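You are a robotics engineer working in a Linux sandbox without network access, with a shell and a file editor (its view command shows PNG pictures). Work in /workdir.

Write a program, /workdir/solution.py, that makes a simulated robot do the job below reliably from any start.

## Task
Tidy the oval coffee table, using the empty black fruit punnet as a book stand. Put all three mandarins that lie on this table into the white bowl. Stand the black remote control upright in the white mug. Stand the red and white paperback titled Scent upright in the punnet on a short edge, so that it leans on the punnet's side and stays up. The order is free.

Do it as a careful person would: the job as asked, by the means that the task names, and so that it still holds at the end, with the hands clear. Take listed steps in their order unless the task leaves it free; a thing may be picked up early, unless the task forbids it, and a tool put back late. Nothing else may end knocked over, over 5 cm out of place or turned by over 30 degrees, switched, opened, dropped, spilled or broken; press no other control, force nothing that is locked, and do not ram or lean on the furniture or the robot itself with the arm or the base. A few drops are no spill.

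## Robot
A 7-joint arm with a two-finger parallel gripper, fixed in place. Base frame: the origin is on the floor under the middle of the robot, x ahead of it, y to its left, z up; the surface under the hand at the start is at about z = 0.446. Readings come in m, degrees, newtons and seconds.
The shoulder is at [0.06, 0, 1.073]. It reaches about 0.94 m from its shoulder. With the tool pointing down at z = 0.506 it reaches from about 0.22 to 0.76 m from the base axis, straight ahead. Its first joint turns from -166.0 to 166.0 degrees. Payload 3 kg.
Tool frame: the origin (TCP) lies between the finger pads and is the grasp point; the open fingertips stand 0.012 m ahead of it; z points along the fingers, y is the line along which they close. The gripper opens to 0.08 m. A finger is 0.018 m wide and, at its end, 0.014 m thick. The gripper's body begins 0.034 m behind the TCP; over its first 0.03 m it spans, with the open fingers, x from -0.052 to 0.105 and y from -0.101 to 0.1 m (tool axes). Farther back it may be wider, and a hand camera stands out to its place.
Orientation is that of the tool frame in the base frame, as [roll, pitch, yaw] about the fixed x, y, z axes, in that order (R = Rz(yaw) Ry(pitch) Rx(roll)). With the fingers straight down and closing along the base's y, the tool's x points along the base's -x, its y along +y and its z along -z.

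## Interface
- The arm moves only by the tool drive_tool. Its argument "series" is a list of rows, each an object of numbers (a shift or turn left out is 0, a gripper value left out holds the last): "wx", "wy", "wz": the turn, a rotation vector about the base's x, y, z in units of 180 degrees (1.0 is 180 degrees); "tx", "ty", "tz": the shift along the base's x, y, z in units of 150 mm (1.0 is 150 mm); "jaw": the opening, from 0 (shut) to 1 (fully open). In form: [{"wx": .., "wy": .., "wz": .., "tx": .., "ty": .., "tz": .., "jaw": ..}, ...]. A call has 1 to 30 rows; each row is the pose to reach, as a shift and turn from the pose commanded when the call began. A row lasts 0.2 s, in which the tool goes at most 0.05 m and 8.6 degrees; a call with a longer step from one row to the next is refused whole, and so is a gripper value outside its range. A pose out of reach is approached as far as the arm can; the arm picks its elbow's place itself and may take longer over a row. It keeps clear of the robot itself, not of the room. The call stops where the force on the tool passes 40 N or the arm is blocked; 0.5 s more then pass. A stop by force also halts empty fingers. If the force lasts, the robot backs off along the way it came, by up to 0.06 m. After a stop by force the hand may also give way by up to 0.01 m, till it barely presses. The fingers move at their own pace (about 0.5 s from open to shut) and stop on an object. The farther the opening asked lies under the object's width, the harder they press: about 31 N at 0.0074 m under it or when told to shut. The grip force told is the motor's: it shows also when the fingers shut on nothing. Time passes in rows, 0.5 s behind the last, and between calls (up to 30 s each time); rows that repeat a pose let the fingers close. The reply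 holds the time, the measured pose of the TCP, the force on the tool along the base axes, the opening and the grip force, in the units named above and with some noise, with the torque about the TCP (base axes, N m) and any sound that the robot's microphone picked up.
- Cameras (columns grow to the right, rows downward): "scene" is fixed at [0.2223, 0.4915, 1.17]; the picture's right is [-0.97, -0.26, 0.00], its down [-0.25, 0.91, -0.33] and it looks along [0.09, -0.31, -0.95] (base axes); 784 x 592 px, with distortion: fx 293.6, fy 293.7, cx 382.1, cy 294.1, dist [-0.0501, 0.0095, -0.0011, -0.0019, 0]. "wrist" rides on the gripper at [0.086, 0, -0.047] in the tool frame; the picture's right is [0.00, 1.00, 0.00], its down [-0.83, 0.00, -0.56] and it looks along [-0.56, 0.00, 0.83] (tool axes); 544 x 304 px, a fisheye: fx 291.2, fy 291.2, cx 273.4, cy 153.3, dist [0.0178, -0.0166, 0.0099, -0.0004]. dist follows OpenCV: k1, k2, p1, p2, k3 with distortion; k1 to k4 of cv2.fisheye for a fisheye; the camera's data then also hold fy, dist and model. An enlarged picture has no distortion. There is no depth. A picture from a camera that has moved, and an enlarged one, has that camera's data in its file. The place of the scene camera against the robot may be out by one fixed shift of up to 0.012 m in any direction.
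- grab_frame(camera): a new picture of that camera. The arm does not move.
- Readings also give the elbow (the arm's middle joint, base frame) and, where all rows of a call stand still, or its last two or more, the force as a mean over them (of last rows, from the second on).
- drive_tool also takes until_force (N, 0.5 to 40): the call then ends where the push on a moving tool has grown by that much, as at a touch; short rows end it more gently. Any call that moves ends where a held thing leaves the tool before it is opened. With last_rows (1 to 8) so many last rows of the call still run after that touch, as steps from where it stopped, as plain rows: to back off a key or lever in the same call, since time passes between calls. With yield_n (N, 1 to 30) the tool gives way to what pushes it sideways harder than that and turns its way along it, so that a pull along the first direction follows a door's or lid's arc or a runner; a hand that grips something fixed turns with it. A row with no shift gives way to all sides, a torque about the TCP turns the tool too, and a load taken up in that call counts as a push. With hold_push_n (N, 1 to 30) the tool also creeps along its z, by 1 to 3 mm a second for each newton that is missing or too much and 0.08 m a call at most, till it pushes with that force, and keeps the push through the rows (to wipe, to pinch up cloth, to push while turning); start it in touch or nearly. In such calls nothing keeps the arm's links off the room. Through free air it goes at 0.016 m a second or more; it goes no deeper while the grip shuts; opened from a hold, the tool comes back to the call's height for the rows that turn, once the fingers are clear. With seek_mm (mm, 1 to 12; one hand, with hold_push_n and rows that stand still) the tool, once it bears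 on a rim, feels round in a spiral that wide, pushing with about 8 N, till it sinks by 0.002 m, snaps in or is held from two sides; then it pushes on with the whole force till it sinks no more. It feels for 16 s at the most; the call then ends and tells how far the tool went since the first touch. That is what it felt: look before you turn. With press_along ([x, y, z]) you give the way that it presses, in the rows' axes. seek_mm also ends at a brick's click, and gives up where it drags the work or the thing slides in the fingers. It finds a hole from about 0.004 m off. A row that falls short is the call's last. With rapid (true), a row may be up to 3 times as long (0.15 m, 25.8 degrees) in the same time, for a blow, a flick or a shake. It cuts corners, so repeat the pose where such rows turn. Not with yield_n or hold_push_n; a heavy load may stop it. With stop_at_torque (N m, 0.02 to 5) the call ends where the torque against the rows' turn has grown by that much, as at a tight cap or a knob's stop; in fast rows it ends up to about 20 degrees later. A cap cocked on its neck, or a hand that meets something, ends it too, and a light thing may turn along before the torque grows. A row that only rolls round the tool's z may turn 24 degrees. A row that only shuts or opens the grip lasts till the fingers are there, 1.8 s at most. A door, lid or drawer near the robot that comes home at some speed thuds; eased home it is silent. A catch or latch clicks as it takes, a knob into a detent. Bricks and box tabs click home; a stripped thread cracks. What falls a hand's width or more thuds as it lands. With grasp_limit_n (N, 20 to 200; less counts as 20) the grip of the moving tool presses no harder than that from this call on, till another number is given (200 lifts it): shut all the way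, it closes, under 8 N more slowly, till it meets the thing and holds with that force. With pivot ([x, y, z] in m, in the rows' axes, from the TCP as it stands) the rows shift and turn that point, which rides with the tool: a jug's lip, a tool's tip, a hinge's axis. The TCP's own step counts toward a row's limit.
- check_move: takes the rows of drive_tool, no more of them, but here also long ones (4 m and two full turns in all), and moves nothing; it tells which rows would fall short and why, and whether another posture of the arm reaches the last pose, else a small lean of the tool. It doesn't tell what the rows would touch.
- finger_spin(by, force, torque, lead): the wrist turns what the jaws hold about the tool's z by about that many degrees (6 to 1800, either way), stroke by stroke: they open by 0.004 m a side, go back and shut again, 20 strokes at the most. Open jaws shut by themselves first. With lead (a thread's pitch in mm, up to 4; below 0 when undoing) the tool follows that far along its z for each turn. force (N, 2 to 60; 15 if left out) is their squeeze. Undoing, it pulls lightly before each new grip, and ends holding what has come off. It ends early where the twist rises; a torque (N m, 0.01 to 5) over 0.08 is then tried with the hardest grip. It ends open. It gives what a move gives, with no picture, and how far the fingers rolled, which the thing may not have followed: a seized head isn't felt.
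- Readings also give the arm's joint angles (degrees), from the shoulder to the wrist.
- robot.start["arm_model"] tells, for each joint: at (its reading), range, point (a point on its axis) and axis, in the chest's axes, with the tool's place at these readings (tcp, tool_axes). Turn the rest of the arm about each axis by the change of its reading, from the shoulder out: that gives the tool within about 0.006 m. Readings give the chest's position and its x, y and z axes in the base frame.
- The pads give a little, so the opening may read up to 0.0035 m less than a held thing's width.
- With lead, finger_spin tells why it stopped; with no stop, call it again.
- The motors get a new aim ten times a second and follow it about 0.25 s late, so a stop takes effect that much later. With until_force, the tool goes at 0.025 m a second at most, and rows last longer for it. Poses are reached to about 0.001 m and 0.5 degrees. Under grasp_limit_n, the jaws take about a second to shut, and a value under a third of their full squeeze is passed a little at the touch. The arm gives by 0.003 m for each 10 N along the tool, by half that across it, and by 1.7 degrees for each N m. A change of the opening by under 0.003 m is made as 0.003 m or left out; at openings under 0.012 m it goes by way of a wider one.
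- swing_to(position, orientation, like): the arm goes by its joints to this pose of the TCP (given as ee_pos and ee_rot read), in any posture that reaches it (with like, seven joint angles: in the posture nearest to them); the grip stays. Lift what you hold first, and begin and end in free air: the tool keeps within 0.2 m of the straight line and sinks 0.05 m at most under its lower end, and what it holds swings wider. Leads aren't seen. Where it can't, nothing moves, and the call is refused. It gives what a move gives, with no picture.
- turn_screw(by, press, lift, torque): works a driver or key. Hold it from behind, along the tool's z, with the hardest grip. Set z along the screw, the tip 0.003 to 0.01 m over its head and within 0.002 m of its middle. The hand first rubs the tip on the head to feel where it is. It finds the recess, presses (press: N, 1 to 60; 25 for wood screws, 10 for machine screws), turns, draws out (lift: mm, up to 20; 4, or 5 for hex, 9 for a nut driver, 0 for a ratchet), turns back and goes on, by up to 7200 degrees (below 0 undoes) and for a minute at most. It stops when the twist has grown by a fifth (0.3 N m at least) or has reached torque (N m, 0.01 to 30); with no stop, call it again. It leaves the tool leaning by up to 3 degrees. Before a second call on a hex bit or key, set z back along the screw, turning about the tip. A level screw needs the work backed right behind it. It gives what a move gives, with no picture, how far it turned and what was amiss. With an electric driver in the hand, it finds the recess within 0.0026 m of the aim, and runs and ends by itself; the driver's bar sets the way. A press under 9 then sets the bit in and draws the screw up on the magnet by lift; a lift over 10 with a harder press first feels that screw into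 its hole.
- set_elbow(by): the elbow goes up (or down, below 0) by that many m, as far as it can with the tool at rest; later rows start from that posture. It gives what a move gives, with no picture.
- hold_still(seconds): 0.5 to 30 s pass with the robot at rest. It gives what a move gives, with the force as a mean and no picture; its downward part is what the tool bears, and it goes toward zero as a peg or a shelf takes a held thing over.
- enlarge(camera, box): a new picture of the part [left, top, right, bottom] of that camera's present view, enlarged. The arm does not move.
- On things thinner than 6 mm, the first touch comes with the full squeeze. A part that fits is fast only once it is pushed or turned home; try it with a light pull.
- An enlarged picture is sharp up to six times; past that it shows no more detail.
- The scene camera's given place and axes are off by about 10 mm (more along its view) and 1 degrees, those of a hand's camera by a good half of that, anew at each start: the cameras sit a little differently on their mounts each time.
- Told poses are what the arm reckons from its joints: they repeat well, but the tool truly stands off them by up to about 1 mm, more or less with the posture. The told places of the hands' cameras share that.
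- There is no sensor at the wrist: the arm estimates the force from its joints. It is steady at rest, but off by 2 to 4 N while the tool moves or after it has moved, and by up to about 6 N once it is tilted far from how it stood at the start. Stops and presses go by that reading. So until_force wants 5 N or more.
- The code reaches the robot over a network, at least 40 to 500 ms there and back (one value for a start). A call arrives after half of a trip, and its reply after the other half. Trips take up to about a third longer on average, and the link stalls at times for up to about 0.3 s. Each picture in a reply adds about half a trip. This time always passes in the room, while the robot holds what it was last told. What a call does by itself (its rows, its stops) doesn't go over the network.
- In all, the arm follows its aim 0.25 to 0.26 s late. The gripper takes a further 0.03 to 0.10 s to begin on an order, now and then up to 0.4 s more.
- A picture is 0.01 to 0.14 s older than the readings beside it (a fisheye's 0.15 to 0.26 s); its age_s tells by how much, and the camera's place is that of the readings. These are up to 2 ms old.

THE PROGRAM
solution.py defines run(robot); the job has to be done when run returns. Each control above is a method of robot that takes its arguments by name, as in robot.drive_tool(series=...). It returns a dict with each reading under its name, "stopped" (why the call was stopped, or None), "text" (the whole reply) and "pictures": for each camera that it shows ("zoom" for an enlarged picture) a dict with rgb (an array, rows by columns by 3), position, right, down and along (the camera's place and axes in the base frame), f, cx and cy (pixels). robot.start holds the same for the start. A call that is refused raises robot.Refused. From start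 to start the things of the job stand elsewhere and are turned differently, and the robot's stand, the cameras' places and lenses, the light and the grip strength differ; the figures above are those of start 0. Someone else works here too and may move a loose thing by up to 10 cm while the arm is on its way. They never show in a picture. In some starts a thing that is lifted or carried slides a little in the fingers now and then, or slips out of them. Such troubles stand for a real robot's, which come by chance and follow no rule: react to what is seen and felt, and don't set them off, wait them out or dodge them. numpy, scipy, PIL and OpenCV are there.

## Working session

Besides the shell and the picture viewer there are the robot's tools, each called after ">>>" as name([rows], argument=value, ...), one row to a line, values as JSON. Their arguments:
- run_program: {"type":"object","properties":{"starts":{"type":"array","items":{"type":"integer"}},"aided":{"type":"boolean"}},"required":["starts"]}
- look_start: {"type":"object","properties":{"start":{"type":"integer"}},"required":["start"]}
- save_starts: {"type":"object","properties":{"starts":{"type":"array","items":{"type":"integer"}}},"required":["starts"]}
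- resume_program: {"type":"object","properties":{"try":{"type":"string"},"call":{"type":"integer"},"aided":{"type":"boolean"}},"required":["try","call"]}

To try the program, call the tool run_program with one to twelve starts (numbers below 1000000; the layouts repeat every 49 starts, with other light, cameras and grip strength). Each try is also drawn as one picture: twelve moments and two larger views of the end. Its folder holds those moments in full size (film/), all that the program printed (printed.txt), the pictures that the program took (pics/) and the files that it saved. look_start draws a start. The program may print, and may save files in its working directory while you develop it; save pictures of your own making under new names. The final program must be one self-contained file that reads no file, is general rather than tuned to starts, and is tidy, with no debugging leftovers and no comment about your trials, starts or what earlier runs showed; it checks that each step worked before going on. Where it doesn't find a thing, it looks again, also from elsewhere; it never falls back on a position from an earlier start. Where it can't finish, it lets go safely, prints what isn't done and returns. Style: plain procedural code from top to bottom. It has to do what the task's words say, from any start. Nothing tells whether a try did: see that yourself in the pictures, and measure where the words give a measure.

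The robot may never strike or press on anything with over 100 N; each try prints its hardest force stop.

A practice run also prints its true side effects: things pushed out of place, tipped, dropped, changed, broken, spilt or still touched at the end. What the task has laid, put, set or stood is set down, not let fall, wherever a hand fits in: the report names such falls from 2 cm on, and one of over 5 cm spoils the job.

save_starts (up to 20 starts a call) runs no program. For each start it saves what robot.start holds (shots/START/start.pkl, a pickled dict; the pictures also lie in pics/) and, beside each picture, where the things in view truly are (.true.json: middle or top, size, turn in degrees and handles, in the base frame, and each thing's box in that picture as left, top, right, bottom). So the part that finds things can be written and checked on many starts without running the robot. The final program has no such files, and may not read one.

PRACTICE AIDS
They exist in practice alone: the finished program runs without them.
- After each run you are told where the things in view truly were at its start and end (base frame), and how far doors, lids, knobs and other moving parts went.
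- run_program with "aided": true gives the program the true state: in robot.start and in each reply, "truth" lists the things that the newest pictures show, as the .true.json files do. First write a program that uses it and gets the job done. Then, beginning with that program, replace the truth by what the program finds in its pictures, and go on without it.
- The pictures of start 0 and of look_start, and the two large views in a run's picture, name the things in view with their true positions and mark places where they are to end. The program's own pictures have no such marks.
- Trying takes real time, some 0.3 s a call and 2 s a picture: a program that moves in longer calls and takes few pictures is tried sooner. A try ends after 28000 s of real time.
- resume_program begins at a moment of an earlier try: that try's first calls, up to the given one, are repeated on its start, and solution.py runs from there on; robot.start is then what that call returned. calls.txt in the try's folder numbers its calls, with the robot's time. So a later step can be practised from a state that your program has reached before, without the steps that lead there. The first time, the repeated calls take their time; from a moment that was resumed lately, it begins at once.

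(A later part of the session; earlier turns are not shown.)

```bash
cd /workdir && wc -l src/* dev/* && cat src/00_head.py src/10_arm.py src/20_plan.py src/30_move.py
```

```text
    42 src/00_head.py
   118 src/10_arm.py
   148 src/20_plan.py
   106 src/30_move.py
   604 src/60_handle.py
    39 src/70_run.py
    27 dev/aid.py
    77 dev/aidlook.py
    47 dev/cal.py
     9 dev/col.py
    39 dev/common.py
    20 dev/dbg.py
    69 dev/dry.py
     3 dev/dryall.sh
    14 dev/drybook.py
    25 dev/e1.py
    21 dev/e2.py
    55 dev/e3.py
    17 dev/e4.py
    32 dev/e5.py
    15 dev/keep.py
     4 dev/lg.sh
    36 dev/lib0.py
     2 dev/mk.sh
     2 dev/mka.sh
    15 dev/montage.py
     8 dev/outline.npy
    10 dev/show.py
   277 dev/t1.py
   292 dev/t2.py
   404 dev/t3.py
    19 dev/tab.py
    34 dev/tab2.py
    43 dev/tab3.py
    44 dev/tab4.py
    42 dev/tab5.py
    20 dev/tw.py
    23 dev/wrap.py
  2802 total
from itertools import combinations, product

import cv2
import numpy as np
from scipy.sparse.csgraph import dijkstra
from scipy.spatial.transform import Rotation

UP = np.array([0.0, 0.0, 1.0])
ROUND = np.radians(np.arange(0, 360, 2.5))
LEVER = 0.3                 # m, weighs a turn against a shift
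WIDEST = 0.08
TRAVEL_GAP = 0.035
LONGEST_SWING = 1.0
JOINT_MARGINS = [(4, -4), (4, -1.5), (4, -4), (28, -4), (8, -8), (4, -4), (6, -6)]     # degrees
LEAST_ROOM = 0.015
SEEDS = np.array([(0, 55, 0, 110, 0, 15, 0)] + [np.array(seed) * (side, 1, side, 1, side, 1, 1) for side in (-1, 1) for seed in
                  ((-15, 60, 20, 110, 80, 40, 0), (15, 60, -20, 110, 80, 40, 0), (-20, 70, 25, 110, 140, 40, 0))], float)
GUARD = 8                   # N, ends a careful move
TOUCH = 5.5                 # N, ends a move that feels for a surface

MANDARIN = 0.0215           # radius
BOWL_SEAT = (0.0, 0.017, 0.022, 0.031, 0.034), (0.026, 0.027, 0.033, 0.051, 0.059)      # a mandarin's middle: offset, height
BOWL_INSIDE = (0.005, 0.008, 0.021, 0.042, 0.056), (0.0, 0.028, 0.04, 0.0505, 0.054)    # height, radius
BOWL_RIM, MUG_RIM, PUNNET_RIM = 0.056, 0.092, 0.088
MUG_FLOOR, PUNNET_FLOOR, CAKE_BOX = 0.008, 0.004, 0.042
HALF = dict(remote=np.array([0.0825, 0.022, 0.0085]), book=np.array([0.0935, 0.064, 0.008]))
REMOTE_WIDTH = 2 * HALF["remote"][1]
BITE = 0.018                # how far inside the book's edges the fingers hold it
BOOK_FOOT, BOOK_LEAN = 0.0345, np.radians(11)       # from the punnet's middle line; a flatter book slides down
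BLOCKS = {                  # offset along the thing, half sides, rounding, bottom, top
    "mandarin": [(0, 0, 0, 0.022, 0, 0.043)],
    "bowl": [(0, 0, 0, 0.06, 0, BOWL_RIM)],
    "mug": [(0, 0, 0, 0.038, 0, MUG_RIM), (0.05, 0.013, 0, 0.007, 0, 0.082)],
    "remote": [(0, 0.0825, 0.022, 0, 0, 0.019)],
    "book": [(0, 0.0935, 0.064, 0, 0, 0.016)],
    "punnet": [(0, 0.0675, 0.0375, 0.025, 0, PUNNET_RIM)],
    "box": [(0, 0.148, 0.093, 0, 0, CAKE_BOX)],
    "bottle": [(0, 0, 0, 0.042, 0, 0.24), (0, 0, 0, 0.025, 0, 0.32)],
    "vase": [(0, 0, 0, 0.06, 0, 0.21)],
    "tulips": [(0, 0, 0, 0.11, 0.19, 0.26), (0, 0, 0, 0.165, 0.26, 0.435)],
    "upright remote": [(0, 0, 0, 0.058, MUG_RIM, 0.18)],
    "upright book": [(0, 0.07, 0.04, 0, 0, 0.195)]}


# ---------------------------------------------------------------- geometry

def unit(angle):
    """Level unit vectors at these headings."""
    return np.stack([np.cos(angle), np.sin(angle), np.zeros_like(angle, float)], -1)


def heading(vector):
    return np.arctan2(vector[1], vector[0])


def wrap(angle):
    return (angle + np.pi) % (2 * np.pi) - np.pi


def turn(vector):
    return Rotation.from_rotvec(vector).as_matrix()


def turn_vector(matrix):
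    return Rotation.from_matrix(matrix).as_rotvec()


def tool_axes(facing, tilt=0.0, toward=0.0):
    """Fingers down with the camera looking along `facing`, then swung by `tilt` to point `toward`."""
    return turn(-unit(toward + np.pi / 2) * tilt) @ turn(UP * facing) @ np.diag([-1.0, 1.0, -1.0])


def joined(pose, inner):
    """A pose given in the frame of another, told in the frame that this one is given in."""
    return pose[0] + pose[1] @ inner[0], pose[1] @ inner[1]


def raised(pose, by):
    return pose[0] + UP * by, pose[1]


def backed(pose, by):
    return pose[0] - pose[1][:, 2] * by, pose[1]


def swung(pose, hinge, vector):
    """The pose, turned about a line through the hinge."""
    return joined((hinge, turn(vector)), (pose[0] - hinge, pose[1]))


def between(a, b, share):
    """The pose at that share of the straight way from pose a to pose b."""
    return a[0] + (b[0] - a[0]) * share, turn(turn_vector(b[1] @ a[1].T) * share) @ a[1]


def steps_along(poses, step, angle):
    """Poses along the legs between these, no farther apart than step and angle; the first is left out."""
    out = []
    for a, b in zip(poses, poses[1:]):
        count = max(np.linalg.norm(b[0] - a[0]) / step, np.linalg.norm(turn_vector(b[1] @ a[1].T)) / angle, 1)
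        count = int(np.ceil(count - 1e-6))
        out += [between(a, b, (i + 1) / count) + tuple(b[2:]) for i in range(count)]
    return out


# ---------------------------------------------------------------- model of the arm

def build_arm(start):
    """The kinematic chain, with balls that cover the links, from the robot's own description."""
    told = start["arm_model"]
    chest, chest_axes = np.array(start["chest position"]), np.array(start["chest axes"])
    points = np.array(told["point"]) @ chest_axes + chest
    axes = np.array(told["axis"]) @ chest_axes
    axes /= np.linalg.norm(axes, axis=1, keepdims=True)
    elbow, wrist, flange = points[3], points[4], points[6]
    knuckle = flange + axes[6] * ((wrist - flange) @ axes[6])
    balls = [(3, elbow + axes[3] * side, 0.065) for side in (-0.05, 0.05)]
    balls += [(4, wrist - axes[4] * back, 0.062) for back in (0.0, 0.22, 0.3, 0.38)]
    balls += [(4, wrist - axes[4] * back + axes[5] * side, radius) for back, side, radius in
              ((0.0, -0.07, 0.06), (0.08, -0.08, 0.04), (0.15, -0.06, 0.05))]
    balls += [(5, knuckle + axes[6] * ahead, 0.05) for ahead in (-0.04, 0.01, 0.06)]
    limits = np.radians(np.array(told["range"]) + JOINT_MARGINS)
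    return dict(points=points, axes=axes, at=np.radians(told["at"]), range=limits,
                tcp=np.array(start["ee_pos"]), tool=Rotation.from_euler("xyz", start["ee_rot"], True).as_matrix(),
                balls=balls, shoulder=points[0])


def forward(arm, joints):
    """For rows of joint angles: TCP, tool axes, Jacobian and the motion (turn, shift) of every link."""
    count = len(joints)
    rot, shift = np.tile(np.eye(3), (count, 1, 1)), np.zeros((count, 3))
    links, axes, points = [], [], []
    for axis, point, angle in zip(arm["axes"], arm["points"], (joints - arm["at"]).T):
        axes.append(rot @ axis)
        points.append(rot @ point + shift)
        rot = rot @ turn(angle[:, None] * axis)
        shift = points[-1] - rot @ point
        links.append((rot, shift))
    tcp = rot @ arm["tcp"] + shift
    axes, points = np.stack(axes, 1), np.stack(points, 1)
    jacobian = np.concatenate([np.cross(axes, tcp[:, None] - points), axes * LEVER], 2).transpose(0, 2, 1)
    return tcp, rot @ arm["tool"], jacobian, links


def inverse(arm, joints, place, axes, rounds):
    """Joint angles near the given ones that reach these poses, and the error that is left in each."""
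    low, high = arm["range"].T
    for left in range(rounds, -1, -1):
        tcp, tool, jacobian, _ = forward(arm, joints)
        error = np.concatenate([place - tcp, turn_vector(axes @ tool.transpose(0, 2, 1)) * LEVER], 1)
        size = np.linalg.norm(error, axis=1)
        if not left or size.max() < 2e-4:
            return joints, size
        damping = (2e-5 + 0.05 * size ** 2)[:, None, None] * np.eye(6)
        for _ in range(2):      # the second pass leaves out the joints that the first drives against a limit
            across = jacobian.transpose(0, 2, 1)
            step = (across @ np.linalg.solve(jacobian @ across + damping, error[..., None]))[..., 0]
            jacobian = jacobian * ~((joints <= low) & (step < 0) | (joints >= high) & (step > 0))[:, None]
        step /= np.maximum(1, np.abs(step).max(1, keepdims=True) / 0.5)
        joints = np.clip(joints + step, low, high)


# ---------------------------------------------------------------- clearance and planning

def block(place, low, high, radius=0.0, half=(0.0, 0.0), yaw=0.0):
    """An upright obstacle: a rectangle with these half sides, grown by the radius, between two heights."""
    return place[0], place[1], yaw, half[0], half[1], radius, low, high


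STAND = [block((-0.022, 0.04), 0.69, 0.745, half=(0.19, 0.178)), block((0, 0), 0.0, 0.7, half=(0.085, 0.085)),
         block((-0.17, 0.165), 0.74, 2.0, 0.03), block((0.04, 0), 0.74, 1.15, 0.1)]
HAND = np.array([(x, y, z, 0.02) for x, z in ((0, -0.054), (-0.012, -0.078), (0.012, -0.078))
                 for y in np.linspace(-0.083, 0.083, 7)]
                + [(x, y, -0.042, 0.008) for x in (-0.014, 0.014) for y in np.linspace(-0.092, 0.092, 9)]
                + [(0.09, 0, -0.058, 0.025), (0.06, 0, -0.085, 0.015), (-0.04, 0, -0.066, 0.013),
                   (-0.06, 0, -0.125, 0.045), (0, 0, -0.125, 0.046)])
NOTHING = np.zeros((0, 4))


def hand_balls(opening, load=NOTHING):
    """Balls (x, y, z, radius in the tool frame) that cover the hand, its fingers and what they hold."""
    fingers = [(0, side * (opening / 2 + out), z, radius) for side in (-1, 1)
               for out, z, radius in ((0.006, 0.004, 0.009), (0.009, -0.012, 0.011), (0.014, -0.027, 0.013))]
    return np.vstack([HAND, fingers, load])


def lowest_tip(pose, opening):
    """The height of the fingertips' lowest corner."""
    return pose[0][2] + pose[1][2, 2] * 0.012 - np.abs(pose[1][2, :2]) @ (0.009, opening / 2 + 0.014)


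def beyond_edge(table, points):
    """How far these points lie outside the table's outline, seen from above."""
    local = (points[..., :2] - table["place"][:2]) @ turn(UP * table["yaw"])[:2, :2] / table["half"]
    size = np.linalg.norm(local, axis=-1) + 1e-9
    edge = np.interp(np.arctan2(local[..., 1], local[..., 0]), ROUND, table["bulge"], period=2 * np.pi)
    return (size - edge) * size / (np.linalg.norm(local / table["half"], axis=-1) + 1e-9)


def edge_points(table):
    """Points on the table's outline, and the outward heading at each."""
    points = (unit(ROUND) * np.append(table["half"], 0) * table["bulge"][:, None]) @ turn(UP * table["yaw"]).T
    return table["place"] + points, heading((np.roll(points, -2, 0) - np.roll(points, 2, 0)).T) - np.pi / 2


def obstacles(job, *but):
    """Blocks for all that stands on the table, but for the named things."""
    return [block(place + unit(yaw) * ahead, place[2] + low, place[2] + high, radius, half, yaw)
            for name, (place, yaw) in job["things"].items() if name not in but
            for ahead, *half, radius, low, high in BLOCKS[name.rstrip(" 0123456789")]]


def gaps(points, radii, blocks, table=None):
    """The least gap between each row of balls and the blocks and table."""
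    pairs = [(beyond_edge(table, points), points[..., 2] - table["place"][2])] if table else []
    for x, y, yaw, half_x, half_y, radius, low, high in blocks:
        over = np.abs((points[..., :2] - (x, y)) @ turn(UP * yaw)[:2, :2]) - (half_x, half_y)
        level = np.hypot(*np.moveaxis(np.maximum(over, 0), -1, 0)) + np.minimum(over.max(-1), 0) - radius
        pairs.append((level, np.maximum(low - points[..., 2], points[..., 2] - high)))
    least = np.ones(points.shape[:-2])
    for level, height in pairs:
        gap = np.hypot(np.maximum(level, 0), np.maximum(height, 0)) + np.minimum(np.maximum(level, height), 0)
        least = np.minimum(least, (gap - radii).min(-1))
    return least


def carried(place, axes, balls):
    return place[..., None, :] + balls[:, :3] @ np.swapaxes(axes, -1, -2)


def arm_gap(arm, joints, blocks, table):
    """The least gap between the arm's links and the room, the stand or the hand."""
    tcp, tool, _, links = forward(arm, joints)
    points = np.stack([links[link][0] @ place + links[link][1] for link, place, _ in arm["balls"]], 1)
    radii = np.array([radius for _, _, radius in arm["balls"]])
    forearm = np.array([link == 4 for link, _, _ in arm["balls"]])
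    hand = carried(tcp, tool, HAND[[0, 6, 14, 20, -5, -2]])
    folded = np.linalg.norm(hand[:, :, None] - points[:, None, forearm], axis=-1) - radii[forearm]
    return np.minimum(np.minimum(gaps(points, radii, blocks + STAND, table), folded.min((1, 2))),
                      gaps(carried(tcp, tool, HAND), HAND[:, 3], STAND))


def joint_slack(arm, joints):
    """How far the tightest joint is from its limit."""
    return np.minimum(joints - arm["range"][:, 0], arm["range"][:, 1] - joints).min(-1)


def postures(arm, place, axes):
    """Postures for each pose, one for each seed: joints, the error that is left, and the pose's number."""
    owner = np.repeat(np.arange(len(place)), len(SEEDS))
    joints = np.tile(np.radians(SEEDS), (len(place), 1))
    place, axes = place[owner], axes[owner]
    joints[:, 0] += np.arctan2(*(place - 0.15 * axes[:, :, 2] - arm["shoulder"]).T[[1, 0]])
    loose = dict(arm, range=np.vstack([arm["range"][:6], (-9, 9)]))
    middle, half = arm["range"].mean(1), np.ptp(arm["range"], axis=1) / 2
    joints[:, 6] += turn_vector(forward(arm, joints)[1].transpose(0, 2, 1) @ axes)[:, 2]
    for _ in range(5):
        joints = inverse(loose, joints, place, axes, 3)[0]
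        joints[:, 6] = middle[6] + wrap(joints[:, 6] - middle[6])
        tight = np.maximum(np.abs(joints - middle) - half + 0.4, 0)
        joints = joints - np.sign(joints - middle) * tight * 0.8
    return inverse(arm, joints, place, axes, 25) + (owner,)


def choose(job, options, balls, blocks, tightest=0.004, from_here=False):
    """The best of several straight-legged ways for the tool, each given as (cost, poses, note).

    The ways have equally many poses. The result holds the note, the poses and the posture at each
    pose; it is None if no way is in reach and clear."""
    if not options:
        return None
    cost = np.array([option[0] for option in options], float)
    place = np.array([[pose[0] for pose in option[1]] for option in options])
    axes = np.array([[pose[1] for pose in option[1]] for option in options])
    gap = np.minimum(gaps(carried(place, axes, balls), balls[:, 3], blocks),
                     gaps(carried(place, axes, HAND), HAND[:, 3], [], job["table"])).min(1)
    cost += 60 * np.maximum(0.025 - gap, 0)
    order = [i for i in np.argsort(cost) if gap[i] > tightest]
    best = None
    for first in range(0, len(order), 150):
        some = np.array(order[first:first + 150])
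        if best and best["cost"] < cost[some[0]] + 0.5:
            break
        if from_here:
            owner = np.arange(len(some))
            joints, error = inverse(job["arm"], np.tile(job["joints"], (len(some), 1)), place[some, 0], axes[some, 0], 10)
        else:
            joints, error, owner = postures(job["arm"], place[some, 0], axes[some, 0])
        owner, track = some[owner], joints[:, None]
        slack, room = np.full(len(owner), 9.0), np.full(len(owner), 9.0)
        for k in range(place.shape[1]):
            if k and len(owner):
                joints, error = inverse(job["arm"], track[:, -1], place[owner, k], axes[owner, k], 10)
                error += np.abs(joints - track[:, -1]).max(1) > 0.9
                track = np.concatenate([track, joints[:, None]], 1)
            if len(owner):
                slack = np.minimum(slack, joint_slack(job["arm"], joints))
                room = np.minimum(room, arm_gap(job["arm"], joints, blocks, job["table"]))
                keep = (error < 0.001) & (room > LEAST_ROOM)
                owner, track, slack, room = owner[keep], track[keep], slack[keep], room[keep]
        if len(owner):
            total = (cost[owner] + 5 * np.maximum(0.2 - slack, 0) + 25 * np.maximum(0.06 - room, 0)
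                     + 0.12 * np.linalg.norm(track[:, 0] - job["joints"], axis=1))
            i = np.argmin(total)
            if not best or total[i] < best["cost"]:
                best = dict(cost=total[i], poses=options[owner[i]][1], note=options[owner[i]][2], joints=track[i],
                            slack=slack[i], room=room[i], gap=gap[owner[i]])
    return best


# ---------------------------------------------------------------- moving

def note_reply(job, reply, aim=None):
    """Keep the readings, and the pose that the next rows will count from."""
    job["reply"] = reply
    job["joints"] = np.radians(reply["joint angles"])
    job["pose"] = np.array(reply["ee_pos"]), Rotation.from_euler("xyz", reply["ee_rot"], True).as_matrix()
    job["opening"] = reply["opening"]
    arrived = aim and not reply["stopped"] and np.linalg.norm(aim[0] - job["pose"][0]) < 0.008
    job["aim"] = aim[:2] if arrived else job["pose"]
    return reply


def drive(job, poses, speed=0.15, **options):
    """Move the tool straight through these poses (place, axes and maybe an opening). False if it was stopped."""
    steps = steps_along([job["aim"]] + list(poses), speed * 0.2, min(np.radians(8), speed))
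    for first in range(0, len(steps), 30):
        rows = []
        for step in steps[first:first + 30]:
            shift = (step[0] - job["aim"][0]) / 0.15
            swing = turn_vector(step[1] @ job["aim"][1].T) / np.pi
            rows.append(dict(zip(("tx", "ty", "tz", "wx", "wy", "wz", "jaw"),
                                 map(float, [*shift, *swing, *np.clip(np.array(step[2:]) / WIDEST, 0, 1)]))))
        if note_reply(job, job["robot"].drive_tool(series=rows, **options), step)["stopped"]:
            return False
    return True


def set_jaws(job, opening, force=None):
    limit = dict(grasp_limit_n=force) if force else {}
    row = dict(jaw=float(np.clip(opening / WIDEST, 0, 1)))
    note_reply(job, job["robot"].drive_tool(series=[row, row], **limit), job["aim"])


def posture_gap(job, joints, balls, blocks):
    tcp, tool = forward(job["arm"], joints)[:2]
    hand = gaps(carried(tcp, tool, balls), balls[:, 3], blocks + STAND, job["table"])
    return np.minimum(hand, arm_gap(job["arm"], joints, blocks, job["table"]) + 0.01), tcp


def find_way(job, goal, balls, blocks):
    """Postures that lead from the present one to the goal, with a gap all along the straight swings between."""
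    arm, ends = job["arm"], np.array([job["joints"], goal])
    end_gap, end_place = posture_gap(job, ends, balls, blocks)
    chance = np.random.default_rng(len(blocks))
    higher = nodes = np.vstack([ends, ends.mean(0)])
    for _ in range(6):
        tcp, tool = forward(arm, higher)[:2]
        inward = (arm["shoulder"] - tcp) * np.maximum(np.linalg.norm(arm["shoulder"] - tcp, axis=1) - 0.75, 0)[:, None]
        higher = inverse(arm, higher, tcp + UP * 0.06 + 0.3 * inward, tool, 5)[0]
        nodes = np.vstack([nodes, higher])
    mixed = nodes[chance.integers(len(nodes), size=(2, 90))]
    mixed = mixed[0] + chance.random((90, 7)) * (mixed[1] - mixed[0]) + chance.normal(0, 0.2, (90, 7))
    nodes = np.vstack([nodes, mixed])
    gap, place = posture_gap(job, nodes, balls, blocks)
    keep = (np.arange(len(nodes)) < 2) | (gap > 0.02) & (joint_slack(arm, nodes) > 0)
    nodes, place = nodes[keep], place[keep]
    length = np.linalg.norm((nodes[:, None] - nodes) * (1, 1, 1, 1, 0.5, 0.5, 0.3), axis=2)
    length += 3 * np.linalg.norm(place[:, None] - place, axis=2) + 0.1
    passed = set()
    for _ in range(400):
        before = dijkstra(length, indices=0, return_predecessors=True)[1]
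        if before[1] < 0:
            return None
        way = [1]
        while way[0]:
            way.insert(0, before[way[0]])
        for a, b in zip(way, way[1:]):
            if (a, b) not in passed:
                count = int(np.abs(nodes[a] - nodes[b]).max() / 0.04) + 3
                gap, tcp = posture_gap(job, np.linspace(nodes[a], nodes[b], count), balls, blocks)
                allowed = end_gap - 0.004 + 0.12 * np.linalg.norm(tcp[:, None] - end_place, axis=2)
                if (gap < np.minimum(allowed.min(1), TRAVEL_GAP)).any():
                    length[a, b] = length[b, a] = 0
                    break
                passed.add((a, b))
        else:
            return nodes[way]
    return None


def travel(job, goal, blocks, load=NOTHING):
    """Swing the arm through free air to this posture. False if there is no way or it was stopped."""
    balls = hand_balls(job["opening"], load)
    for _ in range(3):
        way = find_way(job, goal, balls, blocks)
        if way is None:
            return False
        stops = [joints for a, b in zip(way, way[1:])
                 for joints in np.linspace(a, b, int(np.abs(b - a).max() / LONGEST_SWING) + 2)[1:]]
        for joints, place, axes in zip(stops, *forward(job["arm"], np.array(stops))[:2]):
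            try:
                reply = job["robot"].swing_to(position=place.tolist(), like=np.degrees(joints).tolist(),
                                              orientation=Rotation.from_matrix(axes).as_euler("xyz", True).tolist())
            except job["robot"].Refused as refusal:
                print("A swing was refused:", refusal)
                return False
            if note_reply(job, reply, (place, axes))["stopped"]:
                return False
            if np.abs(job["joints"] - joints).max() > 0.3:
                break
        else:
            return True
    return False
```

```bash
cd /workdir && sed -n 1,420p src/60_handle.py
```

```text
# ---------------------------------------------------------------- handling, whatever the thing

def outward(job, place):
    return heading(place - job["arm"]["shoulder"])


def close_in(job, name, ways, detail, opening, load=NOTHING, but=()):
    """Go to the first pose of the best of ways(job, name, detail), and fit that way to a look from there."""
    balls, unfit = hand_balls(opening, load), []
    for _ in range(5):
        options = [way for way in ways(job, name, detail) if way[2] not in unfit]
        plan = choose(job, options, balls, obstacles(job, name, *but))
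        if not plan:
            return None
        if load is NOTHING and abs(job["opening"] - opening) > 0.002:
            set_jaws(job, opening)
        before = job["things"][name][0]
        if not travel(job, plan["joints"][0], obstacles(job), load):
            unfit.append(plan["note"])
        elif not look_at(job, name, load):
            return None
        elif np.linalg.norm(job["things"][name][0] - before) < 0.015:
            unfit.append(plan["note"])
            options = [way for way in ways(job, name, detail) if way[2] == plan["note"]]
            plan = choose(job, options, balls, obstacles(job, name, *but), 0.002, from_here=True)
            if plan:
                return plan
    return None


def ease_to(job, *poses):
    """A slow move that ends if the hand meets something. The joints' friction can feign one touch, but not two."""
    return all(any(drive(job, [pose], 0.025, until_force=force) for force in (GUARD, TOUCH)) for pose in poses)


def feel_down(job, pose, reach):
    """Go down from just over the pose till the hand or its load bears on something. False if it doesn't."""
    return ease_to(job, raised(pose, 0.004)) and not drive(job, [raised(pose, -reach)], 0.004, until_force=TOUCH)


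def withdraw(job, opening, by=0.07):
    set_jaws(job, opening)
    drive(job, [backed(job["aim"], 0.03)], 0.04) and drive(job, [backed(job["aim"], by - 0.03)])


def holds(job, width):
    return abs(job["opening"] - width) < 0.3 * width


def take(job, poses, width, force):
    """Go along these poses and shut the fingers. If the thing isn't in them then, let go and come back."""
    opening = job["opening"]
    if drive(job, poses[:-1]) and ease_to(job, poses[-1]):
        set_jaws(job, 0, force)
        if holds(job, width):
            return True
    withdraw(job, opening)
    return False


def put_back(job, plan, grasp, width, load):
    """Lay what the hand still holds where it was taken, along the plan's way from its pose number `grasp` on."""
    if holds(job, width) and travel(job, plan["joints"][-1], obstacles(job), load):
        drive(job, plan["poses"][:grasp:-1], 0.08) and ease_to(job, raised(plan["poses"][grasp], 0.002))
    if holds(job, width):
        withdraw(job, width + 0.03)


# ---------------------------------------------------------------- mandarins and bowl

def loose_mandarins(job):
    bowl = job["things"]["bowl"][0]
    return [name for name, (place, _) in job["things"].items()
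            if name.startswith("mandarin") and np.linalg.norm((place - bowl)[:2]) > 0.045]


def upright_hands(job, place):
    """Orientations for the tool over this place: turned every way, and leaning for more reach or room."""
    out = outward(job, place)
    leans = [(tilt, 0) for tilt in (0, 10, 18, 26, 33)] + list(product((20, 35, 50), (-100, -65, -30, 30, 65, 100)))
    return [(0.01 * tilt + 0.4 * (aside != 0), tool_axes(out + np.radians(facing), np.radians(tilt), out + np.radians(aside)))
            for facing in range(0, 360, 15) for tilt, aside in leans]


def mandarin_ways(job, name, _):
    place = job["things"][name][0]
    ways = []
    for i, (cost, axes) in enumerate(upright_hands(job, place)):
        for short in (0.0, 0.005):
            across = axes[:, 0] * (axes[:, 0] @ unit(outward(job, place)))
            pose = place + UP * (MANDARIN - 0.001) - axes[:, 2] * 0.004 - across * short, axes
            if lowest_tip(pose, 0.066) > place[2] + 0.003:
                ways.append((cost + 200 * short + abs(axes[2, 1]),
                             [backed(pose, 0.11), backed(pose, 0.04), pose, backed(raised(pose, 0.02), 0.06)], (i, short)))
    return ways


def bowl_ways(job, name, _):
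    """Ways to let a mandarin go just over a free seat by the bowl's wall."""
    bowl = job["things"][name][0]
    inside = [place + UP * MANDARIN for other, (place, _) in job["things"].items()
              if other.startswith("mandarin") and other not in loose_mandarins(job)]
    hands = upright_hands(job, bowl)
    axes = np.array([hand[1] for hand in hands])
    lifts = np.arange(0.002, 0.021, 0.002)
    corners = np.array([(x, side * y, z) for x in (-0.009, 0, 0.009) for side in (-1, 1)
                        for y, z in ((0.025, 0.012), (0.038, 0.012), (0.041, -0.004), (0.046, -0.018))])
    offsets = np.arange(0.016 + 0.005 * len(inside), 0.0345, 0.001)
    ways = []
    for bearing in range(0, 360, 15):
        seats = bowl + unit(np.radians(bearing)) * offsets[:, None] + UP * np.interp(offsets, *BOWL_SEAT)[:, None]
        seats = [seat for seat in seats if all(np.linalg.norm(seat - other) > 2 * MANDARIN - 0.001 for other in inside)]
        if not seats:
            continue
        tcp = seats[0] + UP * lifts[:, None, None] - axes[:, :, 2] * 0.004
        points = carried(tcp, axes, corners) - bowl
        radius = np.hypot(points[..., 0], points[..., 1])
        clear = (points[..., 2] > BOWL_RIM + 0.002) | (radius < np.interp(points[..., 2], *BOWL_INSIDE)) | (radius > 0.063)
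        for other in inside:
            clear &= np.linalg.norm(points + bowl - other, axis=-1) > MANDARIN + 0.001
        clear = clear.all(-1) & (gaps(carried(tcp, axes, HAND), HAND[:, 3], [block(bowl, 0, bowl[2] + BOWL_RIM, 0.06)]) > 0.004)
        for i in np.flatnonzero(clear.any(0)):
            lift = np.argmax(clear[:, i])
            pose = tcp[lift, i], axes[i]
            hover = backed((bowl + UP * 0.05, axes[i]), 0.13)
            ways.append((hands[i][0] + 80 * lifts[lift] + 100 * (seats[0] - bowl)[2],
                         [hover, raised(pose, 0.04), pose], (bearing, i)))
    return ways


def mandarin_to_bowl(job, name):
    load = np.array([(0, 0, 0.004, MANDARIN)])
    inside = [other for other in job["things"] if other.startswith("mandarin") and other not in loose_mandarins(job)]
    if not choose(job, bowl_ways(job, "bowl", None), hand_balls(0.05), obstacles(job, "bowl", name, *inside)):
        return
    pick = close_in(job, name, mandarin_ways, None, 0.066)
    if not pick or not take(job, pick["poses"][:3], 2 * MANDARIN, 20):
        return
    del job["things"][name]
    plan = drive(job, pick["poses"][3:], 0.08) and close_in(job, "bowl", bowl_ways, None, 0.05, load, inside)
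    if plan and drive(job, plan["poses"][:2], 0.1):
        ease_to(job, plan["poses"][2])
        set_jaws(job, job["opening"] + 0.008)
        drive(job, plan["poses"][1:2], 0.04) and drive(job, plan["poses"][:1])
    else:
        put_back(job, pick, 2, 2 * MANDARIN, load)


def hook_ways(job, name, _):
    """Ways to roll a mandarin nearer with the far one of the wide open fingers."""
    place = job["things"][name][0]
    ways = []
    for skew, tilt, side, behind in product((0, -15, 15, -30, 30), (12, 16, 20, 24), (-1, 1), (25, 35, 45, 60, 75)):
        out, angle = outward(job, place) + np.radians(skew), np.radians(behind)
        axes = tool_axes(out + side * np.pi / 2, np.radians(tilt), out)
        edge = place + UP * (MANDARIN - 0.001) + (unit(out) * np.sin(angle) + UP * np.cos(angle)) * (MANDARIN + 0.002)
        hook = edge - axes[:, 1] * np.sign(axes[:, 1] @ unit(out)) * WIDEST / 2 - axes[:, 2] * 0.012, axes
        room = lowest_tip(hook, WIDEST) - place[2] - 0.003
        end = hook[0] - unit(out) * 0.05 - UP * min(room, 0.012), axes
        path = np.array([place + UP * MANDARIN - unit(out) * back for back in (0.02, 0.04, 0.06)])
        if room > 0 and gaps(path, MANDARIN, obstacles(job, name)) > 0.004:
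            ways.append((abs(skew) / 30 - behind / 15, [backed(hook, 0.11), raised(hook, 0.025), hook, end, raised(end, 0.07)],
                         (skew, tilt, side, behind)))
    return ways


def hook_mandarin(job, name):
    plan = close_in(job, name, hook_ways, None, WIDEST)
    if plan:
        if drive(job, plan["poses"][:2]):
            ease_to(job, plan["poses"][2])
            drive(job, plan["poses"][3:4], 0.025, until_force=2 * GUARD)
        drive(job, [raised(job["aim"], 0.07)], 0.08)


def bowl_too_far(job):
    """By how much the bowl has to come nearer for the hand to reach all its seats."""
    bowl = job["things"]["bowl"][0]
    out = outward(job, bowl)
    ways = [(1000 * shift, [(bowl + UP * 0.048 + unit(out) * (0.016 - shift), tool_axes(out + facing, 0.35, out))], shift)
            for shift in np.arange(0, 0.2, 0.004) for facing in (0, np.pi)]
    plan = choose(job, ways, hand_balls(0.05), [])
    return plan["note"] if plan else 0.0


def pull_ways(job, name, shift):
    """Ways to pinch the bowl's near wall and slide it toward the robot."""
    bowl = job["things"][name][0]
    ways = []
    for course in (0, -20, 20, -40, 40, -55, 55):
        move = -unit(outward(job, bowl) + np.radians(course)) * shift / np.cos(np.radians(course))
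        path = bowl + np.linspace(0.2, 1, 5)[:, None] * move + UP * 0.01
        if gaps(path, 0.06, obstacles(job, name)) < 0.003 or beyond_edge(job["table"], path[-1]) > -0.045:
            continue
        for skew, tilt, side, opening in product((0, -20, 20, -40, 40), (12, 17, 22), (-1, 1), (0.024, 0.05, WIDEST)):
            out = outward(job, bowl) + np.radians(skew)
            axes = tool_axes(out + side * np.pi / 2, np.radians(tilt), out)
            wall = bowl - unit(out) * 0.055 + UP * (BOWL_RIM - 0.001)
            astride = wall + axes[:, 1] * np.sign(axes[:, 1] @ unit(out)) * (0.01 - opening / 2), axes
            pinch = wall - unit(out) * (opening / 2 - 0.012), axes
            poses = [backed((bowl - unit(out) * 0.05 + UP * 0.05, axes), 0.11), raised(astride, 0.03), astride, pinch,
                     (wall + move, axes)]
            ways.append((20 * opening + abs(skew) / 40 + abs(course) / 30 + abs(tilt - 17) / 15, poses,
                         (course, skew, tilt, side, opening)))
    return ways


def pull_bowl(job, shift):
    for opening in (0.024, 0.05, WIDEST):
        plan = close_in(job, "bowl", pull_ways_at, (shift, opening), opening)
        if plan:
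            break
    else:
        return
    job.setdefault("bowl home", job["things"]["bowl"][0])
    if drive(job, plan["poses"][:2]) and ease_to(job, plan["poses"][2]):
        steps = [between(*plan["poses"][2:4], share) + (opening + (0.016 - opening) * share,) for share in np.linspace(0, 1, 9)[1:]]
        if drive(job, steps, 0.03):
            set_jaws(job, 0, 20)
            drive(job, plan["poses"][4:], 0.025, until_force=2 * GUARD)
    withdraw(job, 0.022)


def pull_ways_at(job, name, detail):
    return [way for way in pull_ways(job, name, detail[0]) if way[2][-1] == detail[1]]


def push_ways(job, name, home):
    """Ways to push the bowl back to its place, with the edges of both fingers or with the back of one."""
    bowl = job["things"][name][0]
    ways = []
    for skew, short, tilt, facing in product((0, -12, 12, -24, 24), (0.004, 0.015, 0.025), (10, 20, 30), (0, 90, 180, 270)):
        course = heading(home - bowl) + np.radians(skew)
        goal = bowl + unit(course) * ((home - bowl) @ unit(course) - short)
        axes = tool_axes(course + np.radians(facing), np.radians(tilt), course)
        finger = axes[:, 1] * np.round(axes[:, 1] @ unit(course)) * 0.032
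        behind = UP * 0.052 - unit(course) * 0.066 - finger
        begin = bowl + behind - unit(course) * 0.008, axes
        hover = backed((bowl + UP * 0.05 - unit(course) * 0.03, axes), 0.13)
        ways.append((60 * np.linalg.norm(home - goal) + abs(tilt - 15) / 20 + facing % 180 / 120,
                     [hover, backed(begin, 0.04), begin, (goal + behind, axes)], (skew, short, tilt, facing)))
    return ways


def push_bowl_back(job):
    inside = [other for other in job["things"] if other.startswith("mandarin") and other not in loose_mandarins(job)]
    plan = close_in(job, "bowl", push_ways, job["bowl home"], 0.05, but=inside)
    if plan:
        drive(job, plan["poses"][:2]) and ease_to(job, *plan["poses"][2:])
        drive(job, [(job["aim"][0] + plan["poses"][2][0] - plan["poses"][3][0], job["aim"][1])], 0.04)
        drive(job, [backed(job["aim"], 0.07)])


# ---------------------------------------------------------------- flat things

def lying(name, place, yaw):
    """The frame in the middle of a flat thing that lies here: x toward its head end, z up."""
    return place + UP * HALF[name][2], turn(UP * yaw)


def standing(name, foot, face, end):
    """Its frame when it stands on this spot with that end up and its front toward that heading."""
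    return foot + UP * HALF[name][0], np.stack([UP * end, np.cross(unit(face), UP * end), unit(face)], 1)


def flat_balls(name, grip=(np.zeros(3), np.eye(3))):
    """Balls along the outline of a flat thing, in its own frame or in that of the tool that has this grip on it."""
    half = HALF[name] - 0.008
    xs, ys = np.linspace(-half[0], half[0], 9), np.linspace(-half[1], half[1], int(half[1] / 0.012) + 1)
    points = np.array([(x, y, 0) for x in xs for y in ys if x in xs[[0, -1]] or y in ys[[0, -1]]])
    return np.column_stack([(points - grip[0]) @ grip[1], np.full(len(points), 0.011)])


def slide_gaps(job, name, places, yaws):
    """The gap between a flat thing and the other things, at each of these places."""
    balls = flat_balls(name)
    return gaps(carried(places + UP * HALF[name][2], turn(np.outer(yaws, UP)), balls), balls[:, 3], obstacles(job, name))


def close_in_to_slide(job, name, goals, slides, ways, grips, opening):
    """Get ready to slide a flat thing to the best goal (cost, place and yaw, detail) at which it can be grasped."""
    options = []
    for i, (cost, goal, _) in enumerate(goals):
        there = dict(job, things={**job["things"], name: goal})
        options += [(cost + way[0], way[1], i) for way in ways(there, name, grips)]
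    for _ in range(8):
        grasp = choose(job, options, hand_balls(0.06), obstacles(job, name), 0.012)
        plan = grasp and close_in(job, name, slides, goals[grasp["note"]][2], opening)
        if plan or not grasp:
            return plan
        options = [option for option in options if option[2] != grasp["note"]]
    return None


# ---------------------------------------------------------------- remote and mug

def slide_paths(job, name, goal):
    """Clear paths of frames on which the remote can slide to the goal, each with its cost."""
    place, yaw = job["things"][name]
    share = np.linspace(0, 1, 9)
    early, late = np.minimum(2 * share, 1), np.maximum(2 * share - 1, 0)
    least = wrap(goal[1] - yaw)
    paths = []
    for i, (shift, spin) in enumerate(((share, share), (early, late), (late, early))):
        for j, angle in enumerate((least, least - 2 * np.pi * np.sign(least))[:1 + (abs(least) > 2)]):
            places, yaws = place + (goal[0] - place) * shift[:, None], yaw + angle * spin
            gap = slide_gaps(job, name, places, yaws)
            if gap[1:].min() > min(gap[0], 0.012) - 0.002:
                cost = 0.1 * i + 0.3 * abs(angle) + 3 * np.linalg.norm(goal[0] - place) + 20 * max(0.03 - gap[1:].min(), 0)
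                paths.append((cost, [lying(name, *spot) for spot in zip(places, yaws)], (i, j)))
    return paths


def slide_ways(job, name, goal):
    """Ways to slide the remote over the table, held by its sides; for more reach, the far finger draws it in."""
    ways = []
    for (cost, frames, path), facing, tilt, along, (roll, short) in product(
            slide_paths(job, name, goal), (0, np.pi), (0, -20, 20, -35, 35), (0, -0.03, 0.03, -0.065, 0.065),
            ((0, 0), (0.13, -0.014), (-0.13, 0.014))):
        axes = turn(np.array([roll, 0, 0])) @ tool_axes(facing, np.radians(tilt), facing)
        grip = np.array([along, short, 0.0025 - HALF[name][2] - lowest_tip((np.zeros(3), axes), WIDEST)]), axes
        poses = [joined(frame, grip) for frame in frames]
        hover = backed(joined(frames[0], (np.zeros(3), axes)), 0.15)
        ways.append((cost + abs(tilt) / 35 + 15 * abs(along) + 20 * abs(roll), [hover, backed(poses[0], 0.035)] + poses,
                     (path, facing, tilt, along, roll)))
    return ways


def turn_remote(job, grips):
    """Slide and turn the remote till it lies right for one of these grips."""
    place, yaw = job["things"]["remote"]
    spots = [place] + [place + unit(angle) * far for far in (0.04, 0.08, 0.13, 0.19) for angle in ROUND[::16]]
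    goals = []
    for goal in product([spot for spot in spots if beyond_edge(job["table"], spot) < -0.07], yaw + ROUND[::8]):
        costs = [path[0] for path in slide_paths(job, "remote", goal)]
        if costs:
            goals.append((min(costs), goal, goal))
    plan = close_in_to_slide(job, "remote", goals, slide_ways, remote_ways, grips, WIDEST)
    if plan and take(job, plan["poses"][:3], REMOTE_WIDTH, 20):
        drive(job, [raised(pose, 0.001) for pose in plan["poses"][2:]], 0.06)
        withdraw(job, 0.06)


def remote_grip(end, pitch):
    """A slanting grip near one end, such that the hand slants the other way once the remote hangs upright."""
    axes = tool_axes(np.pi * (end < 0), np.radians(90 - pitch), np.pi * (end > 0))
    return np.array([end * 0.045, 0, 0.002 - HALF["remote"][2] - lowest_tip((np.zeros(3), axes), 0)]), axes


def mug_ways(job, name, held):
    ways = []
    for face in range(0, 360, 15):
        pose = joined(standing("remote", job["things"][name][0] + UP * MUG_FLOOR, np.radians(face), held[0]), remote_grip(*held))
        ways.append((0, [raised(pose, MUG_RIM + 0.025), raised(pose, 0.05), pose, backed(pose, 0.05)], face))
    return [way for way in ways if gaps(carried(*way[1][2], HAND), HAND[:, 3], obstacles(job)) > 0.005]


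def remote_ways(job, name, grips):
    frame = lying(name, *job["things"][name])
    ways = []
    for cost, end, pitch in grips:
        pose = joined(frame, remote_grip(end, pitch))
        ways.append((cost, [backed(raised(pose, 0.06), 0.05), backed(pose, 0.035), pose, raised(pose, 0.06)], (end, pitch)))
    return ways


def pick_remote(job, target, ways, *details):
    """Take up the remote in a grip that suits these ways to the target. None if it was only turned, or not got."""
    grips = []
    for end, pitch in product((1, -1), (42, 48, 55, 63, 72, 80)):
        balls = hand_balls(0.06, flat_balls("remote", remote_grip(end, pitch)))
        plan = choose(job, ways(job, target, (end, pitch, *details)), balls, obstacles(job, target, "remote"), 0.007)
        if plan:
            grips.append((plan["cost"], end, pitch))
    liked = [grip for grip in grips if grip[1] > 0 or target != "mug"]
    if liked and not choose(job, remote_ways(job, "remote", liked), hand_balls(0.066), obstacles(job, "remote")):
        calls = job["reply"]
        turn_remote(job, sorted(liked)[:2])
        if job["reply"] is not calls:
            return None
        liked = grips
    pick = close_in(job, "remote", remote_ways, liked, 0.066)
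    if not pick or not take(job, pick["poses"][:3], REMOTE_WIDTH, 200):
        return None
    del job["things"]["remote"]
    drive(job, pick["poses"][3:], 0.06)
    return dict(pick, load=flat_balls("remote", remote_grip(*pick["note"])))


def remote_to_mug(job):
    pick = pick_remote(job, "mug", mug_ways)
    if not pick:
        return
    plan = close_in(job, "mug", mug_ways, pick["note"], REMOTE_WIDTH, pick["load"])
    if plan and drive(job, plan["poses"][:1]):
        feel_down(job, plan["poses"][2], 0.008)
        if job["pose"][0][2] < plan["poses"][2][0][2] + 0.03:
            return withdraw(job, 0.064, 0.09)
        drive(job, plan["poses"][:1], 0.06)
    put_back(job, pick, 2, REMOTE_WIDTH, pick["load"])


def rake_moves(job, name):
    """For each free course, the shortest roll after which the fingers get at the mandarin with room to spare."""
    place, blocks = job["things"][name][0], obstacles(job, name)
    moves = []
    for course in outward(job, place) + np.radians(np.arange(80, 281, 20)):
        for far in (0.04, 0.07, 0.1, 0.13, 0.17):
            path = place + unit(course) * np.linspace(0.02, far + 0.02, 9)[:, None]
            if gaps(path + UP * MANDARIN, MANDARIN, blocks) < 0.008 or beyond_edge(job["table"], path[-1]) > -0.05:
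                continue
            there = dict(job, things={**job["things"], name: (place + unit(course) * far, 0.0)})
            if choose(job, mandarin_ways(there, name, None)[::7], hand_balls(0.066), blocks, 0.01):
                moves.append((course, far + 0.015))
                break
    return moves
```

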